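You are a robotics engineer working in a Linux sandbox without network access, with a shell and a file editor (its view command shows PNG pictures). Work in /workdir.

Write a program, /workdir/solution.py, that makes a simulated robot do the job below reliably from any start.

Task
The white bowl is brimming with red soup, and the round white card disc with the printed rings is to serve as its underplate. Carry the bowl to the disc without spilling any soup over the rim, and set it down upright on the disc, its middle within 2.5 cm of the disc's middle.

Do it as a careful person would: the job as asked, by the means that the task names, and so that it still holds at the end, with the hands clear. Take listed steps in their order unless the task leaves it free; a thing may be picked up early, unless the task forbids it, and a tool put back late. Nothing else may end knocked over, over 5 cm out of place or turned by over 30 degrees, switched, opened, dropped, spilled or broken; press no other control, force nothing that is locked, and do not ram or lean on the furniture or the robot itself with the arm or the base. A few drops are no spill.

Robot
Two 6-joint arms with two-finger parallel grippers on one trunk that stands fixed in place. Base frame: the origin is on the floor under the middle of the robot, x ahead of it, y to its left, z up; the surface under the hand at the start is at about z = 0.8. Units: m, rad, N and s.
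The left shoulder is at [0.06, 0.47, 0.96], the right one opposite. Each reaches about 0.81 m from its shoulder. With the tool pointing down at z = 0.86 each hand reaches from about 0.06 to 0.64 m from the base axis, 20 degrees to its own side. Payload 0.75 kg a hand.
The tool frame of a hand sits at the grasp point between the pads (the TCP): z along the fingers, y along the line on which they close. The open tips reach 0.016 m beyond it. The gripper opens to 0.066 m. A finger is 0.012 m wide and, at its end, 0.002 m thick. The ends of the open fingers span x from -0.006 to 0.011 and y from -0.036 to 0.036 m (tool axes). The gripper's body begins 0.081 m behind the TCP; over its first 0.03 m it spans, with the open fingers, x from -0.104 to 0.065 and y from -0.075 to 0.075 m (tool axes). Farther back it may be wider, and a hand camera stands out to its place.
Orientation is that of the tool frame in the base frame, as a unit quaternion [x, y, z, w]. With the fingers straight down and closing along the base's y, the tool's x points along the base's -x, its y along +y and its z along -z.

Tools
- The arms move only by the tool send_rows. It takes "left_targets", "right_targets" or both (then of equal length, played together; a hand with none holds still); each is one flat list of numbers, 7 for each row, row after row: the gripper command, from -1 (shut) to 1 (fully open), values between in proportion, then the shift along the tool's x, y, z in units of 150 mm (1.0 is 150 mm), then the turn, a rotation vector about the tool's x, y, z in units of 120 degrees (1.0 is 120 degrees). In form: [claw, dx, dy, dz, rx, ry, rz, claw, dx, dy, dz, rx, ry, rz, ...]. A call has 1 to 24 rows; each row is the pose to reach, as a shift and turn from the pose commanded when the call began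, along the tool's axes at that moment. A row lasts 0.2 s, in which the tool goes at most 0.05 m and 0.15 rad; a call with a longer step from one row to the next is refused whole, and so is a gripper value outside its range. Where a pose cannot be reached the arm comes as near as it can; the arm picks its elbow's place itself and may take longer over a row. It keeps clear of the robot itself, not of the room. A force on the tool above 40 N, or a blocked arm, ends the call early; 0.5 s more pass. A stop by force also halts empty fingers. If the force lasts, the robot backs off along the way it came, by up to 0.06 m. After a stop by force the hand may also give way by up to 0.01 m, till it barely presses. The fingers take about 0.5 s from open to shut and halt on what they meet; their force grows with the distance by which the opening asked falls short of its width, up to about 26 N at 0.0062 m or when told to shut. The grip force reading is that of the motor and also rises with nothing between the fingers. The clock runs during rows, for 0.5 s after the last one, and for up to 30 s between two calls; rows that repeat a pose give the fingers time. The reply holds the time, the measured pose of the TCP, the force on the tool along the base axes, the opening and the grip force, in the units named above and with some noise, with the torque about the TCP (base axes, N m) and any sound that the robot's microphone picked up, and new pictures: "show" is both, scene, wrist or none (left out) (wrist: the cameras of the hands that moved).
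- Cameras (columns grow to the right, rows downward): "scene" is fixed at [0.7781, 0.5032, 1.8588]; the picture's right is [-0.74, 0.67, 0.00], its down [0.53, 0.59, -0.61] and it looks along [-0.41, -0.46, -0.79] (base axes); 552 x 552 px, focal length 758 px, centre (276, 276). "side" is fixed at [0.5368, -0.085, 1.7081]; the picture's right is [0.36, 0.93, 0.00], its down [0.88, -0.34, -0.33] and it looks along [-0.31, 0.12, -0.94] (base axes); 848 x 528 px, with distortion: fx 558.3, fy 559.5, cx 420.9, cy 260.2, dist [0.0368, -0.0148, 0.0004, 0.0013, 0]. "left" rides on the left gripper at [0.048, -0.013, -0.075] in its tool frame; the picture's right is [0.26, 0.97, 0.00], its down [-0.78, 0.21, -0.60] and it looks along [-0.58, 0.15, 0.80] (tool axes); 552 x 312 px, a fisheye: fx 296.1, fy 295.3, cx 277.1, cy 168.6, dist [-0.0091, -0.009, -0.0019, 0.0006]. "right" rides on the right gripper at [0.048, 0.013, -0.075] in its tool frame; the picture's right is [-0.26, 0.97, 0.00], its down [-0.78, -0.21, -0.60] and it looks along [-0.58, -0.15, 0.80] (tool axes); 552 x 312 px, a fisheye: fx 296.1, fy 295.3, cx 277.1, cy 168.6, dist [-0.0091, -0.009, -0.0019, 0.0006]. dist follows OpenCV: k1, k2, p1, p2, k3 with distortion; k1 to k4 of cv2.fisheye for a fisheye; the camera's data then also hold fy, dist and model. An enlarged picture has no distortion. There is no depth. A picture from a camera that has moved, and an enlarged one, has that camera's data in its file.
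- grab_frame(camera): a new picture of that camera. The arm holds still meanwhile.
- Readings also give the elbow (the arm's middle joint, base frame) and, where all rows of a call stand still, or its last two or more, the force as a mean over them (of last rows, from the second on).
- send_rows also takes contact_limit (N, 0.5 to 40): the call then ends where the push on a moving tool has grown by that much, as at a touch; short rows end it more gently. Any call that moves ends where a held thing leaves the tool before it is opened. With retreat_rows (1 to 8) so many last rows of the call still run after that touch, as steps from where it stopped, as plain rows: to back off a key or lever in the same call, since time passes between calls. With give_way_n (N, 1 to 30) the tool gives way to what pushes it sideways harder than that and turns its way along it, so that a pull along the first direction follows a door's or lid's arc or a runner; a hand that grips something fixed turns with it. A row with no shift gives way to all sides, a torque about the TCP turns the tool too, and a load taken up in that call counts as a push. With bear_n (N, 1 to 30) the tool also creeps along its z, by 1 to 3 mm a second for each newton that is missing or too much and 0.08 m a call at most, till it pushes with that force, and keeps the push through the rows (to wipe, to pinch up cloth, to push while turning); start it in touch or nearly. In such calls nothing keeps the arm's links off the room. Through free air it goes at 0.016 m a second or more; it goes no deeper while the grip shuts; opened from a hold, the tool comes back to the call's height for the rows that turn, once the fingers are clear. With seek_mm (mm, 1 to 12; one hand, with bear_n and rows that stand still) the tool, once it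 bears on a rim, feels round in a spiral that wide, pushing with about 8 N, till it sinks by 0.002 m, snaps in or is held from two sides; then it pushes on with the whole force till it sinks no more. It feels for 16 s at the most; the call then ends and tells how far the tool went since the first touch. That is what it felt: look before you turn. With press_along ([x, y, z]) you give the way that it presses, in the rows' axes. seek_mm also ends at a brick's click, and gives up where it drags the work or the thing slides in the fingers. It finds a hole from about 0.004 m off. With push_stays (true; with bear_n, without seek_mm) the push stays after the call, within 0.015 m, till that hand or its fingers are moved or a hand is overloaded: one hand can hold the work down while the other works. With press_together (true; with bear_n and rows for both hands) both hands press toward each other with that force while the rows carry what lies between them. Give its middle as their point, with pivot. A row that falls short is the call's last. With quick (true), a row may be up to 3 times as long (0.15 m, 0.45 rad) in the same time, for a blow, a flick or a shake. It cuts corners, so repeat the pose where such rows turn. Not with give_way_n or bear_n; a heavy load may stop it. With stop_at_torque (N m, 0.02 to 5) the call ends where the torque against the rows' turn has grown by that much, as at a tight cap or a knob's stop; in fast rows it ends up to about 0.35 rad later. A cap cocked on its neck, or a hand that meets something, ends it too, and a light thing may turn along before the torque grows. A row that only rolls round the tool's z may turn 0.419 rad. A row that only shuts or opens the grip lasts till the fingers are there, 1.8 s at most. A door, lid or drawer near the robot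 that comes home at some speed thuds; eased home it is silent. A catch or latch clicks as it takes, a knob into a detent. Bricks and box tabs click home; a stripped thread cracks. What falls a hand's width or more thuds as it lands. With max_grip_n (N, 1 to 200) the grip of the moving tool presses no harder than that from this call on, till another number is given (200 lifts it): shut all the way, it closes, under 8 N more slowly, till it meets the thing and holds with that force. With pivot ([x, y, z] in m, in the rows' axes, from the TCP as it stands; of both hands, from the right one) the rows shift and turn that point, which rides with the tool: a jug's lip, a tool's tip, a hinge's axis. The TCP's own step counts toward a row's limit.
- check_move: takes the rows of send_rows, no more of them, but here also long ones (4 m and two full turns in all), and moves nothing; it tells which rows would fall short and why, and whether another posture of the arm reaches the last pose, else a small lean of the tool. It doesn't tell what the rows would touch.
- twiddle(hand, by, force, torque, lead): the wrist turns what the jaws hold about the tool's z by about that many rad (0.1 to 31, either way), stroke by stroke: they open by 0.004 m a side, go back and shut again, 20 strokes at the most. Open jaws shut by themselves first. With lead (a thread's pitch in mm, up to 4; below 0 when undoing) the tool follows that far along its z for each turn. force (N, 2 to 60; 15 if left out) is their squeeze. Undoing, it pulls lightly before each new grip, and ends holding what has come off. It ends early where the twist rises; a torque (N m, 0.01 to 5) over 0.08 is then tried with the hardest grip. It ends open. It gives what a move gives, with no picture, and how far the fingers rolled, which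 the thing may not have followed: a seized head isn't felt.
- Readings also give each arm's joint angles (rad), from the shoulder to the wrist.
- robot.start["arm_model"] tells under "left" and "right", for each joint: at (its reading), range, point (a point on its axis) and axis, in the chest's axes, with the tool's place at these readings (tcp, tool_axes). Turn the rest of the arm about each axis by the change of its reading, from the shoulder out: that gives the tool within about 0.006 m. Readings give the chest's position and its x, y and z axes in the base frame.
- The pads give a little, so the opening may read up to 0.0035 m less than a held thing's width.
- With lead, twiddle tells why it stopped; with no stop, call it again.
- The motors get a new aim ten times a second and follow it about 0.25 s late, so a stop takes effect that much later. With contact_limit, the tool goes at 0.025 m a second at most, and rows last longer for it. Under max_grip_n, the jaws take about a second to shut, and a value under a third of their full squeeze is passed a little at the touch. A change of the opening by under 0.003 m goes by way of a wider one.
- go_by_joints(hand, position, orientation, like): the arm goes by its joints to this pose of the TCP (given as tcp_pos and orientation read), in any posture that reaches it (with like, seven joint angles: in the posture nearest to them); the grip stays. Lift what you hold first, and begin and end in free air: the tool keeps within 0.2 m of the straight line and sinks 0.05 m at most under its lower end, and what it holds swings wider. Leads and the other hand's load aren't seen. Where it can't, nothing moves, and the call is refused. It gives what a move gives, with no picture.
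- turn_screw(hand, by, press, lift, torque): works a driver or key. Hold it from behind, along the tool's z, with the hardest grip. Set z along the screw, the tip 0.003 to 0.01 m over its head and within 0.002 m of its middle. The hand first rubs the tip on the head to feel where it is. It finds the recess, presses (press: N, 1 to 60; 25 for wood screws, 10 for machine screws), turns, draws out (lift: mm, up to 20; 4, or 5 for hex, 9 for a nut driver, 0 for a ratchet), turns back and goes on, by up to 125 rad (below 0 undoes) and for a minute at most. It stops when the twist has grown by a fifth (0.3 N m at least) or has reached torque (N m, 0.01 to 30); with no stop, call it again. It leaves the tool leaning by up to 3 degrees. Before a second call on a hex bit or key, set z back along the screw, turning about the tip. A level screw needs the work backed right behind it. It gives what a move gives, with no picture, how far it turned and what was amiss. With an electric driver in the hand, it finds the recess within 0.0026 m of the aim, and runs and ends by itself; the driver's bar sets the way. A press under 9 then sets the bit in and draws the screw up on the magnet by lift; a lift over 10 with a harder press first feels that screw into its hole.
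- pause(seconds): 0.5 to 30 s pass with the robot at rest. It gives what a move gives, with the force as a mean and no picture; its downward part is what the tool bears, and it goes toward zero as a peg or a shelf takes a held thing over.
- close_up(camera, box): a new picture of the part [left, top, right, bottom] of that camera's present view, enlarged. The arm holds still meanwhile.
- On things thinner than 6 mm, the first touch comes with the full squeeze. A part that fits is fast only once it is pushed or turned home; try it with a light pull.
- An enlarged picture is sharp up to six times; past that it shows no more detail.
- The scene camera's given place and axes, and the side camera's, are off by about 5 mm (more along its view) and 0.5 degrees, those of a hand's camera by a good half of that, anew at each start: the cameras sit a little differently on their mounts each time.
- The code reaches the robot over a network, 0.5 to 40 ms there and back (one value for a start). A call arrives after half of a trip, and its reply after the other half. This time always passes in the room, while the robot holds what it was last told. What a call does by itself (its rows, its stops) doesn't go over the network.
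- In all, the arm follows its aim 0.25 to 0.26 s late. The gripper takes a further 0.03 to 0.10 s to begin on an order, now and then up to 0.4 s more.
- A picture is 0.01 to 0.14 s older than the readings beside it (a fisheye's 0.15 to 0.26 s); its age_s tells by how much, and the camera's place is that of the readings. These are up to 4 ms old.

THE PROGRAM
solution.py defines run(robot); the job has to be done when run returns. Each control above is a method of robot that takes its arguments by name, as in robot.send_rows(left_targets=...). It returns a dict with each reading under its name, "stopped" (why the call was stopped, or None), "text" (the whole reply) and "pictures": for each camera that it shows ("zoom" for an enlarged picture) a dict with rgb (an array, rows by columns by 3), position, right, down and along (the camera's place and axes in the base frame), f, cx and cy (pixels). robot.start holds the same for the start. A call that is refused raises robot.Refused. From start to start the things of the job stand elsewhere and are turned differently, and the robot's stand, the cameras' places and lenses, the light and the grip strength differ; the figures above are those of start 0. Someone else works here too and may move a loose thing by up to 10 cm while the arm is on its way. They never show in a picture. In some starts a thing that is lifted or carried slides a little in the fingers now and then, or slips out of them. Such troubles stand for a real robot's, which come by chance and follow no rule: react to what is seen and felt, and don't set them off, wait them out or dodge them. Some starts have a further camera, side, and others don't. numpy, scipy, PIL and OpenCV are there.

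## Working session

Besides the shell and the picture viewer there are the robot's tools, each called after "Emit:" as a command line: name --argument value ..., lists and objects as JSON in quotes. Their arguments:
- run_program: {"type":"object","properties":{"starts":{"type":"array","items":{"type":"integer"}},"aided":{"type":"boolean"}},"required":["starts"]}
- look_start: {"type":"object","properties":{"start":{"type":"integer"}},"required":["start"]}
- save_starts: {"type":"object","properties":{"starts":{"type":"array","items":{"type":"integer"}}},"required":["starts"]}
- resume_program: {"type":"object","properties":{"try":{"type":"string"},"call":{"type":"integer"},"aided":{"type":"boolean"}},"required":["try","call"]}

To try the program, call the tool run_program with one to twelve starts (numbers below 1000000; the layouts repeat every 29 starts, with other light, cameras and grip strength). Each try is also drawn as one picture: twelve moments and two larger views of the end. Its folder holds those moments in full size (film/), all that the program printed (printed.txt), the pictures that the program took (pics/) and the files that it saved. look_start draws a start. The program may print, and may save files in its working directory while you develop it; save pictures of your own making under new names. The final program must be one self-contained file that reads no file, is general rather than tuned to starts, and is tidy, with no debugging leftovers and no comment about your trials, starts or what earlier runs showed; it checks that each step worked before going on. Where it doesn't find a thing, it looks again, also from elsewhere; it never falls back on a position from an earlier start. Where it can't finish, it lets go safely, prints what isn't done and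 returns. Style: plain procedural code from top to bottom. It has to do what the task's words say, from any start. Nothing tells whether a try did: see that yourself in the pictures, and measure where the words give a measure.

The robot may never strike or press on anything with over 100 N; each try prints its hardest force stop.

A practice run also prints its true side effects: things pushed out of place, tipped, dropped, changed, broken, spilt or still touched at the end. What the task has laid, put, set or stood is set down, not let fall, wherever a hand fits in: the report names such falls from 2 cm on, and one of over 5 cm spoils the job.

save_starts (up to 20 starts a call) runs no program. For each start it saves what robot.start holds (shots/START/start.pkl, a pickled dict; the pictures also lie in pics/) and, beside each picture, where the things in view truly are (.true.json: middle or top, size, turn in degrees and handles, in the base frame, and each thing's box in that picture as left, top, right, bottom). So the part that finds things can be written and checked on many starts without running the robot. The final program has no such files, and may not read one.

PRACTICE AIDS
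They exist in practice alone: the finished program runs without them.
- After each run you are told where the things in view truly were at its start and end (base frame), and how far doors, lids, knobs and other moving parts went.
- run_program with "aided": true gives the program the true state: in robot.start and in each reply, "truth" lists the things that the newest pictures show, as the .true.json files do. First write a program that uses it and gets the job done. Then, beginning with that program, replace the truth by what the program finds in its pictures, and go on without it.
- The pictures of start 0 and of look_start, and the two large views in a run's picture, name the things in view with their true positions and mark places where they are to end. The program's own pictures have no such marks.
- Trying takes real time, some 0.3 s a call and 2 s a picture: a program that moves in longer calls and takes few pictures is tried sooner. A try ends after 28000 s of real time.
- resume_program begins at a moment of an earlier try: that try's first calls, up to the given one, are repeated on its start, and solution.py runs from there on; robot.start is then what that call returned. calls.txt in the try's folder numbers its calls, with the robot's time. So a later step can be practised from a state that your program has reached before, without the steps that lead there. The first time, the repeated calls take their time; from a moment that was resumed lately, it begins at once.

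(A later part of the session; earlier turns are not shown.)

```bash
cd /workdir && sed -n 330,790p solution.py
```

```text
    """Score and place of a red round, or one white with glare, inside a pale ring."""
    red, pale, shown, points = plan_view(picture, rim_height)
    filled = ring(np.maximum(red, 0.6 * pale), shown, -1, 0.050)
    soup_edge = ring(red, shown, 0.042, 0.051) - ring(red, shown, 0.059, 0.068)
    rim = ring(pale, shown, 0.054, 0.061) - 0.7 * ring(pale, shown, 0.068, 0.078)
    some_red = 0.7 + 0.3 * np.minimum(10 * ring(red, shown, -1, 0.056), 1)
    return best_place(filled * (soup_edge + rim) / 2 * some_red, points)


def behind_bowl(picture, points, rim):
    """Which points of the table the bowl with this rim middle hides."""
    eye = picture["position"]
    hidden = np.zeros(points.shape[:2], bool)
    for drop, radius in ((0, 0.064), (0.012, 0.060), (0.025, 0.055), (0.038, 0.046), (0.049, 0.035)):
        crossing = eye + (points - eye) * (eye[2] - rim[2] + drop) / (eye[2] - points[..., 2:])
        hidden |= np.linalg.norm(crossing[..., :2] - rim[:2], axis=2) < radius
    return hidden


def find_disc(picture, rim=None):
    """Score and place of a pale round of the disc's size with a yellow-ringed hole in it."""
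    _, pale, shown, points = plan_view(picture, DISC_TOP)
    if rim is not None:
        shown &= ~behind_bowl(picture, points, rim)
    hole = ring(pale, shown, 0.017, 0.027) - ring(pale, shown, -1, 0.015)
    edge = ring(pale, shown, 0.028, 0.045) - ring(pale, shown, 0.048, 0.060)
    return best_place(np.maximum(hole, 0) * np.maximum(edge, 0) * ring(1 - pale, shown, -1, 0.015), points)


def follow_disc(picture, rim, last, clear_view):
    """A new place for a disc whose middle the bowl hides, if the part that shows calls for one.
    A grey arm can pass for card in the shade, so faint signs count only in a clear view."""
    _, pale, shown, points = plan_view(picture, DISC_TOP, in_shade=clear_view)
    shown &= ~behind_bowl(picture, points, rim)
    fit = ring((pale - 0.5) * shown, np.ones_like(shown), 0.016, 0.045).ravel()
    distance = np.linalg.norm(points - last, axis=2).ravel()
    scores = np.where(distance < 0.06, fit - 0.5 * distance, -1)
    top = scores.argmax()
    gain = scores[top] - scores[distance.argmin()]
    plain = gain > 0.03 and fit[top] > 0.04
    faint = gain > 0.012 and distance[top] < 0.035
    return points.reshape(-1, 3)[top] if plain or (faint and clear_view) else None


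def spokes(normal, count):
    first = unit(np.cross([0, 1.0, 0], normal))
    angles = np.arange(count) * 2 * np.pi / count
    return np.outer(np.cos(angles), first) + np.outer(np.sin(angles), np.cross(normal, first))


def rim_edges(picture, bowl, span):
    """Rays to the red-to-white and the white-to-table edges within a span of where they should be."""
    centre, normal = bowl["centre"], bowl["normal"]
    ways = spokes(normal, 120)
    eye = picture["position"] - centre
    slant = (ways @ eye - RIM_INNER) / (eye @ normal)
    wall = np.maximum(bowl["depth"] + RIM_INNER * (ways @ bowl["up"]), 0) * (WALL_SLOPE - slant)
    offsets = np.arange(-span - 0.003, span + 0.003, 1e-4)
    row, column = np.arange(len(ways))[:, None], np.arange(len(offsets))
    edges = []
    for inner, radius in ((True, RIM_INNER - np.maximum(wall, 0)),
                          (False, np.maximum(RIM_INNER, RIM_OUTER + RIM_ROUNDING * slant))):
        points = centre + ways[:, None] * (radius[:, None] + offsets)[..., None]
        rgb = colours(picture, points) + 1
        pixels = np.linalg.norm(project(picture, points[:, 0]) - project(picture, points[:, -1]), axis=1)
        gap = np.clip(2 * len(offsets) / np.maximum(pixels, 1), 6, 22).astype(int)[:, None]
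        inside = rgb[row, np.maximum(column - gap, 0)]
        outside = rgb[row, np.minimum(column + gap, len(offsets) - 1)]
        pale_in, pale_out = inside[..., 2] / inside[..., 0], outside[..., 2] / outside[..., 0]
        if inner:
            slope = gaussian_filter1d(rgb[..., 1] + rgb[..., 2], 3, axis=1, order=1)
            fits = (inside[..., 0] > 60) & (inside[..., 1] < 0.68 * inside[..., 0]) & (outside[..., 2] > 60)
            fits &= (pale_out > np.maximum(pale_in + 0.22, 0.55)) & ((wall > 0.0015) | (wall < 0))[:, None]
        else:
            slope = -gaussian_filter1d(rgb[..., 2], 3, axis=1, order=1)
            fits = (inside[..., 2] > 70) & (pale_in > 0.66) & (pale_out < pale_in - 0.1)
            fits &= (outside[..., 0] > 55) & (outside[..., 1] > 0.45 * outside[..., 0])
        fits &= (np.abs(offsets) < span) & (slope >= np.roll(slope, 1, 1)) & (slope >= np.roll(slope, -1, 1))
        strength = slope * fits
        edges.append(points[row[:, 0], strength.argmax(1)][strength.max(1) > 0.3] - picture["position"])
    return edges


def fit_bowl(picture, guess, spread, spans):
    """Fit the bowl to its edges: the rim's 'centre' and 'normal', the soup's 'up' and 'depth'.
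    'spread' says how far these four may be from the guess. None if too little of it shows."""
    eye = picture["position"]
    across = spokes(guess["normal"], 4)[:2]

    def bowl_of(x):
        x = x * np.repeat(spread, [3, 2, 2, 1])
        normal = unit(guess["normal"] + x[3:5] @ across)
        up = unit(normal + guess["up"] - guess["normal"] + x[5:7] @ across)
        return {"centre": guess["centre"] + x[:3], "normal": normal, "up": up, "depth": guess["depth"] + x[7]}

    def meet(rays, bowl, drop, plane):
        """Radius and height, in the bowl's own axes, where the rays meet a plane under the rim."""
        origin = eye - bowl["centre"]
        points = origin - rays * ((origin + drop * bowl["normal"]) @ plane / (rays @ plane))[:, None]
        height = points @ bowl["normal"]
        return np.linalg.norm(points - np.outer(height, bowl["normal"]), axis=1), height

    def misses(x):
        bowl = bowl_of(x)
        normal = bowl["normal"]
        radius, height = meet(inner, bowl, bowl["depth"], bowl["up"])
        soup = np.maximum(radius - WALL_SLOPE * height, meet(inner, bowl, 0, normal)[0]) - RIM_INNER
        rim = np.minimum(meet(outer, bowl, RIM_ROUNDING, normal)[0] - RIM_OUTER,
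                         meet(outer, bowl, 0, normal)[0] - RIM_INNER)
        return np.r_[soup, rim]

    def costs(x):
        miss = misses(x) / max(span / 10, 0.0003)
        return np.r_[0.5 * np.sign(miss) * np.sqrt(np.log1p(miss ** 2)), x]

    x = np.zeros(8)
    for span in spans:
        inner, outer = rim_edges(picture, bowl_of(x), span)
        if len(inner) + len(outer) < 25:
            return None
        x = least_squares(costs, x, max_nfev=25).x
    good = np.abs(misses(x)) < 0.0006
    return {**bowl_of(x), "soup_points": int(good[:len(inner)].sum()), "rim_points": int(good[len(inner):].sum())}


# ---------------------------------------------------------------- keeping track

def in_clear_view(hands, eye, place):
    """Whether both arms keep well away from the line of sight to a place."""
    points = []
    for hand in hands:
        wrist = hand["position"] - WRIST * hand["rotation"][:, 2]
        joints = [hand["shoulder"], hand["reply"][hand["side"] + "_elbow"], wrist, hand["position"]]
        points += [np.linspace(a, b, 6) for a, b in zip(joints, joints[1:])]
    return np.linalg.norm(np.cross(np.vstack(points) - eye, unit(place - eye)), axis=1).min() > 0.22


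def look_round(hands, sights, held=None, lifted=0.0, also=()):
    """Note in 'sights' where each camera sees bowl and disc. A held bowl tells each camera's
    'shift' against the hand. Returns whether the disc's middle was seen."""
    robot, seen = hands[0]["robot"], False
    for camera in [name for name in ("scene", "side") if name in robot.start["pictures"]] + list(also):
        sight = sights.setdefault(camera, {"bowl": None, "disc": None, "shift": np.zeros(3)})
        picture = grab(robot, camera)
        score, rim = find_bowl(picture, TABLE + BOWL_HEIGHT + lifted)
        sight["bowl"] = rim = rim if score > SURE_SCORE else None
        if held is not None:
            if rim is not None and apart(rim, held + sight["shift"]) < 0.03:
                sight["shift"] = rim - held
            rim = np.r_[(held + sight["shift"])[:2], TABLE + BOWL_HEIGHT + lifted]
        score, disc = find_disc(picture, rim)
        if score > SURE_SCORE:
            seen = True
        elif sight["bowl"] is not None and sight["disc"] is not None and apart(sight["bowl"], sight["disc"]) < 0.11:
            clear = in_clear_view(hands, picture["position"], sight["disc"])
            disc = follow_disc(picture, sight["bowl"], sight["disc"], clear)
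        else:
            disc = None
        if disc is not None:
            if any(other["disc"] is not None and apart(disc, other["disc"]) > (0.015 if other is sight else 0.04)
                   for other in sights.values()):
                forget(sights, "disc")
            sight["disc"] = disc
    return seen


def forget(sights, thing):
    for sight in sights.values():
        sight[thing] = None


def place_of(sights, thing):
    """Where the hand would find the thing, or None. Cameras whose shift is known go first."""
    known = [sight for sight in sights.values() if sight[thing] is not None]
    known = [sight for sight in known if sight["shift"].any()] or known
    return np.mean([sight[thing] - sight["shift"] for sight in known], 0) if known else None


def survey(hands, sights):
    """Find bowl and disc with the hands out of the way, and what is missing from other places.
    A disc that the bowl now covers counts as lying where it was last seen."""
    for hand in hands:
        park(hand)
    forget(sights, "bowl")
    seen = look_round(hands, sights)
    for ahead, hand in [(ahead, hand) for ahead in (0.32, 0.2, 0.42) for hand in hands]:
        bowl, disc = place_of(sights, "bowl"), place_of(sights, "disc")
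        if bowl is not None and disc is not None and (seen or apart(bowl, disc) < 0.07):
            return bowl, disc
        glide(hand, np.array([ahead, 0.1 * hand["sign"], 1.1]), FINGERS_DOWN, 0.13)
        seen |= look_round(hands, sights, also=[hand["side"]])
        park(hand)
    return place_of(sights, "bowl"), place_of(sights, "disc") if seen else None


# ---------------------------------------------------------------- taking hold

def pinch_pose(hand, bowl, lean=0.0):
    """The tool's pose with a finger on either side of the wall, where it faces the hand's shoulder."""
    back = turn(UP * bearing(bowl["centre"], hand["shoulder"]))[:, 0]
    along = -np.cos(FLARE) * UP - np.sin(FLARE) * back
    closing = hand["sign"] * (np.cos(FLARE) * back - np.sin(FLARE) * UP)
    level = turn(between(UP, bowl["normal"]))
    wall = bowl["centre"] + level @ (PINCH_RADIUS * back + PINCH_DEPTH / 2 * along)
    rotation = level @ np.stack([np.cross(closing, along), closing, along], 1) @ turn([-hand["sign"] * lean, 0, 0])
    return wall - rotation @ PAD, rotation


def look_at_standing(hand, bowl):
    """The standing bowl as the hand's camera sees it, or None if it is not near that place."""
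    picture = grab(hand["robot"], hand["side"])
    score, place = find_bowl(picture, bowl["centre"][2])
    if score > 0.3 and apart(place, bowl["centre"]) > 0.05:
        return None
    guesses = [bowl, {**bowl, "centre": place}] if score > 0.3 else [bowl]
    fits = [fit_bowl(picture, guess, (0.02, 0.05, 0.01, 0.0002), (0.016, 0.008, 0.004, 0.002)) for guess in guesses]
    return best_fit(fits, 15)


def best_fit(fits, least):
    fits = [fit for fit in fits if fit and min(fit["soup_points"], fit["rim_points"]) >= least]
    return max(fits, key=lambda fit: fit["soup_points"] + fit["rim_points"], default=None)


def straddle(hand, place):
    """Bring the open fingers down over the wall, looking on the way. Returns the bowl, or None."""
    bowl = {"centre": place, "normal": UP, "up": UP, "depth": SOUP_DEPTH}
    set_opening(hand, 0.066)
    for height, speed, allowed in ((0.10, 0.13, 0.05), (0.045, 0.05, 0.015)):
        position, rotation = pinch_pose(hand, bowl)
        if not glide(hand, position - height * rotation[:, 2], rotation, speed):
            return None
        expected, bowl = bowl["centre"], look_at_standing(hand, bowl)
        if bowl is None or apart(expected, bowl["centre"]) > allowed:
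            return None

    set_opening(hand, 0.032)
    lean = np.clip((UPRIGHT_REACH - apart(bowl["centre"], hand["shoulder"])) / WRIST, 0, LEAN)
    for attempt in range(4):
        goal = inverse(hand, *pinch_pose(hand, bowl, lean), hand["angles"])
        if not sweep(hand, goal, 0.03):
            return None
        expected, bowl = bowl["centre"], look_at_standing(hand, bowl)
        if bowl is None or apart(expected, bowl["centre"]) > 0.01:
            return None
        position, rotation = pinch_pose(hand, bowl, lean)
        miss = np.abs(rotation.T @ (position - hand["position"]))
        if np.all(miss < np.array([0.003, 0.0018, 0.0025]) + 0.0005 * attempt):
            return bowl
    return None


def squeeze(hand, bowl):
    """Grip the wall without wrenching the bowl round: touch it lightly with the fingers steeper than
    the wall, which presses it to the table, then lay the pads on and tighten little by little."""
    set_opening(hand, 0.016)
    set_opening(hand, 0, rows=2, max_grip_n=3)
    rotation = pinch_pose(hand, bowl)[1]
    position = hand["position"] + (hand["rotation"] - rotation) @ PAD
    goal = inverse(hand, position, rotation, hand["angles"])
    if not sweep(hand, goal, 0.015):
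        sweep(hand, goal, 0.015)
    for force in (5, 7, 9, 12, 16, 200):
        set_opening(hand, 0, rows=2, max_grip_n=force)
    note_seat(hand, bowl)


def holds(hand):
    reply, side = hand["reply"], hand["side"]
    return 0.002 < reply[side + "_opening"] < 0.008 and reply[side + "_finger_force"] > 10


# ---------------------------------------------------------------- carrying

def note_seat(hand, bowl):
    """Note where the bowl sits in the hand."""
    hand["seat"] = hand["rotation"].T @ (bowl["centre"] - hand["position"])
    hand["seat_normal"] = hand["rotation"].T @ bowl["normal"]


def look_at_held(hand, bowl):
    """The held bowl once the soup lies still; one that is not in its seat is sought lower down.
    What does not show is taken as last seen in the hand. Notes whether the bowl is 'in_sight' at all."""
    guess = {**bowl, "centre": hand["position"] + hand["rotation"] @ hand["seat"],
             "normal": hand["rotation"] @ hand["seat_normal"]}
    fits = []
    for slide in (0, 0.008, 0.016):
        play(hand, [hand["command"]] * 2)
        picture = grab(hand["robot"], hand["side"])
        fits.append(fit_bowl(picture, guess, (0.003, 0.02, 0.05, 1e-5), (0.012, 0.005, 0.002)))
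        if best_fit(fits, 24):
            break
        lower = {**guess, "centre": guess["centre"] - slide * UP}
        fits.append(fit_bowl(picture, lower, (0.015, 0.08, 0.05, 1e-5), (0.02, 0.01, 0.005, 0.002)))
    whole = best_fit(fits, 24) or best_fit(fits, 14)
    rim = max((fit for fit in fits if fit and fit["rim_points"] >= 24), key=lambda fit: fit["rim_points"], default=None)
    hand["in_sight"] = bool(whole or rim)
    bowl = whole or {**guess, "centre": (rim or guess)["centre"]}
    note_seat(hand, bowl)
    return bowl


def levelled(hand, bowl):
    """The tool's rotation that brings the rim level with the soup."""
    fix = between(bowl["normal"], bowl["up"])
    size = np.linalg.norm(fix)
    return turn(fix * np.clip(1 - np.radians(0.25) / max(size, 1e-9), 0, 0.85)) @ hand["rotation"]


def nudge(hand, bowl, rise, level=True):
    """Raise or lower the bowl a little by one joint alone, levelling it about the wrist.
    That joint is the shoulder, but a stretched arm lifts by the elbow."""
    rotation = levelled(hand, bowl) if level else hand["rotation"]
    left = rise - ((rotation - hand["rotation"]) @ (hand["seat"] + WRIST * UP))[2]
    goal = hand["angles"].copy()
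    if left * rise > 0:
        joint = ELBOW if rise > 0 and stretched(hand, goal) else SHOULDER
        motion = forward(hand, goal)[2][:, joint]
        goal[joint] += left / (motion[:3] - np.cross(motion[3:], WRIST * hand["rotation"][:, 2]))[2]
    sweep(hand, with_rotation(hand, goal, rotation), 0.008, -np.sign(rise))
    return look_at_held(hand, bowl)


def carry_step(hand, bowl, goal):
    """Move the bowl a short way toward the goal, level and straight ahead of the wrist."""
    centre = bowl["centre"]
    share = 1 / np.ceil(apart(centre, goal) / CARRY_STEP)
    level = levelled(hand, bowl)
    while True:
        target = np.r_[(centre + share * (goal - centre))[:2], goal[2]]
        ahead = level @ (hand["seat"] + WRIST * UP)
        off_line = (bearing(hand["shoulder"], target) - bearing((0, 0), ahead) + np.pi) % (2 * np.pi) - np.pi
        yaw = turn(UP * np.clip(off_line, -0.17, 0.17))
        rotation = yaw @ level
        position = target - rotation @ hand["seat"]
        angles = inverse(hand, position, rotation, hand["angles"])
        if not strains(hand, angles) or abs(angles[ELBOW] - hand["angles"][ELBOW]) < np.radians(6) or share < 0.02:
            break
        share *= 0.8
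    glide(hand, position, rotation, 0.025)
    return look_at_held(hand, {**bowl, "up": yaw @ bowl["up"]})


def handover_place(hand, other, bowl, disc):
    """Where to set the bowl down for the other hand, or None if this hand is to finish."""
    reach = apart(disc, hand["shoulder"])
    if reach < LOW_REACH or apart(disc, other["shoulder"]) > reach - 0.015:
        return None
    points = np.stack(np.meshgrid(np.arange(0.28, 0.5, 0.01), np.arange(-0.2, 0.2, 0.01)), -1).reshape(-1, 2)
    from_bowl, from_disc, giving, taking = (np.linalg.norm(points - place[:2], axis=1)
                                            for place in (bowl, disc, hand["shoulder"], other["shoulder"]))
    stretch = np.maximum(giving, taking)
    cost = from_bowl + from_disc + 0.7 * stretch
    cost += 10 * (np.maximum(stretch - EASY_REACH, 0) + np.maximum(0.13 - from_disc, 0))
    return points[cost.argmin()]


def within_reach(hand, place):
    shoulder = hand["shoulder"][:2]
    return shoulder + (place[:2] - shoulder) * min(1, FULL_REACH / apart(place, shoulder))


def carry(hand, other, bowl, floor, sights):
    """Lift the bowl and take it over the disc, or to the other hand, watching the disc on the way.
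    'floor' is the rim's height while the bowl stands. It ends early where the grip gives,
    the bowl is lost from sight or the arm is stopped again and again."""
    first_seat, planned, stop, bearing_load = hand["seat"], None, None, False
    hand["loaded"], hand["stops"] = True, 0
    for _ in range(60):
        slid = np.linalg.norm((hand["seat"] - first_seat)[1:]) > 0.008
        if slid or not holds(hand) or not hand["in_sight"] or hand["stops"] > 2:
            break
        height = bowl["centre"][2] - floor
        if height < (0.7 if planned is None else 0.5) * CARRY_HEIGHT or not bearing_load:
            before = hand["angles"]
            bowl = nudge(hand, bowl, 0.003)
            joint = ELBOW if stretched(hand, before) else SHOULDER
            bearing_load = before[joint] - hand["angles"][joint] > 0.001 or height > CARRY_HEIGHT
            continue
        if planned is None:
            hand["lag"][:, ELBOW] += LOADED_LAG[ELBOW]
        look_round([hand, other], sights, bowl["centre"], height)
        disc = place_of(sights, "disc")
        if planned is None or apart(disc, planned) > 0.02:
            planned, stop = disc, handover_place(hand, other, bowl["centre"], disc)
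        goal = within_reach(hand, disc) if stop is None else stop
        if apart(bowl["centre"], goal) < (0.006 if stop is None else 0.015):
            break
        bowl = carry_step(hand, bowl, np.r_[goal, floor + CARRY_HEIGHT])
    return bowl


def set_down(hand, bowl, floor):
    """Lower the bowl till it sinks no more. Friction can hold the arm up too, and each nudge
    leans harder on it, so for every millimetre that the bowl seems to lack, one has to fail."""
    stalls = 0
    for _ in range(30):
        height = bowl["centre"][2] - floor
        if not holds(hand) or stalls >= max(2, round(height / 0.001)) or height < -0.015:
            break
        before = bowl["centre"][2]
        bowl = nudge(hand, bowl, -0.003, level=stalls == 0)
        stalls = stalls + 1 if before - bowl["centre"][2] < 0.001 else 0


def let_go(hand):
    """Ease the grip, open the fingers and draw them up out of the bowl."""
    if hand["claw"] == -1:
        for force in (14, 5):
            set_opening(hand, 0, max_grip_n=force)
        set_opening(hand, 0.012, rows=2)
        set_opening(hand, 0.030)
    hand["loaded"] = False
    hand["lag"] = LAG.copy()
    back = turn(UP * bearing(hand["position"], hand["shoulder"]))[:, 0]
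    for way, speed in ((0.02 * (UP - hand["rotation"][:, 2]), 0.03), (0.06 * UP + 0.02 * back, 0.08)):
        glide(hand, hand["position"] + way, hand["rotation"], speed)


# ---------------------------------------------------------------- the job

def choose_hands(hands, bowl, disc):
    """The hand that is to take the bowl, then the other one."""
    def stretch(hand):
        pick = apart(bowl, hand["shoulder"])
        return 1 + pick if pick > LOW_REACH else max(pick + 0.015, apart(disc, hand["shoulder"]))
    return sorted(hands, key=stretch)


def move_bowl(hand, other, place, sights):
    """One go with one hand: take the bowl, carry it as far as goes well, set it down and let go."""
    bowl = straddle(hand, place)
    if bowl is not None:
        floor = bowl["centre"][2]
        for sight in sights.values():
            if sight["bowl"] is not None and apart(sight["bowl"], bowl["centre"]) < 0.03:
                sight["shift"] = sight["bowl"] - bowl["centre"]
        squeeze(hand, bowl)
        bowl = look_at_held(hand, bowl)
        set_down(hand, carry(hand, other, bowl, floor, sights), floor)
    let_go(hand)


def run(robot):
    hands = [new_hand(robot, side) for side in ("left", "right")]
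    sights = {}
    for goes_left in range(8, -1, -1):
        bowl, disc = survey(hands, sights)
        if bowl is None or disc is None:
            print("Not done: the", "bowl" if bowl is None else "disc", "is nowhere to be seen.")
            return
        miss = apart(bowl, disc)
        hand, other = choose_hands(hands, bowl, disc)
        reach = apart(bowl, hand["shoulder"])
        if miss < (0.015 if reach < LOW_REACH else 0.02):
            print(f"The bowl stands on the disc, about {miss * 1000:.0f} mm from its middle.")
            return
        if goes_left == 0 or reach > FULL_REACH + 0.01:
            break
        move_bowl(hand, other, bowl, sights)
    print(f"Not done: the bowl stands {miss * 100:.1f} cm from the disc's middle.")
```

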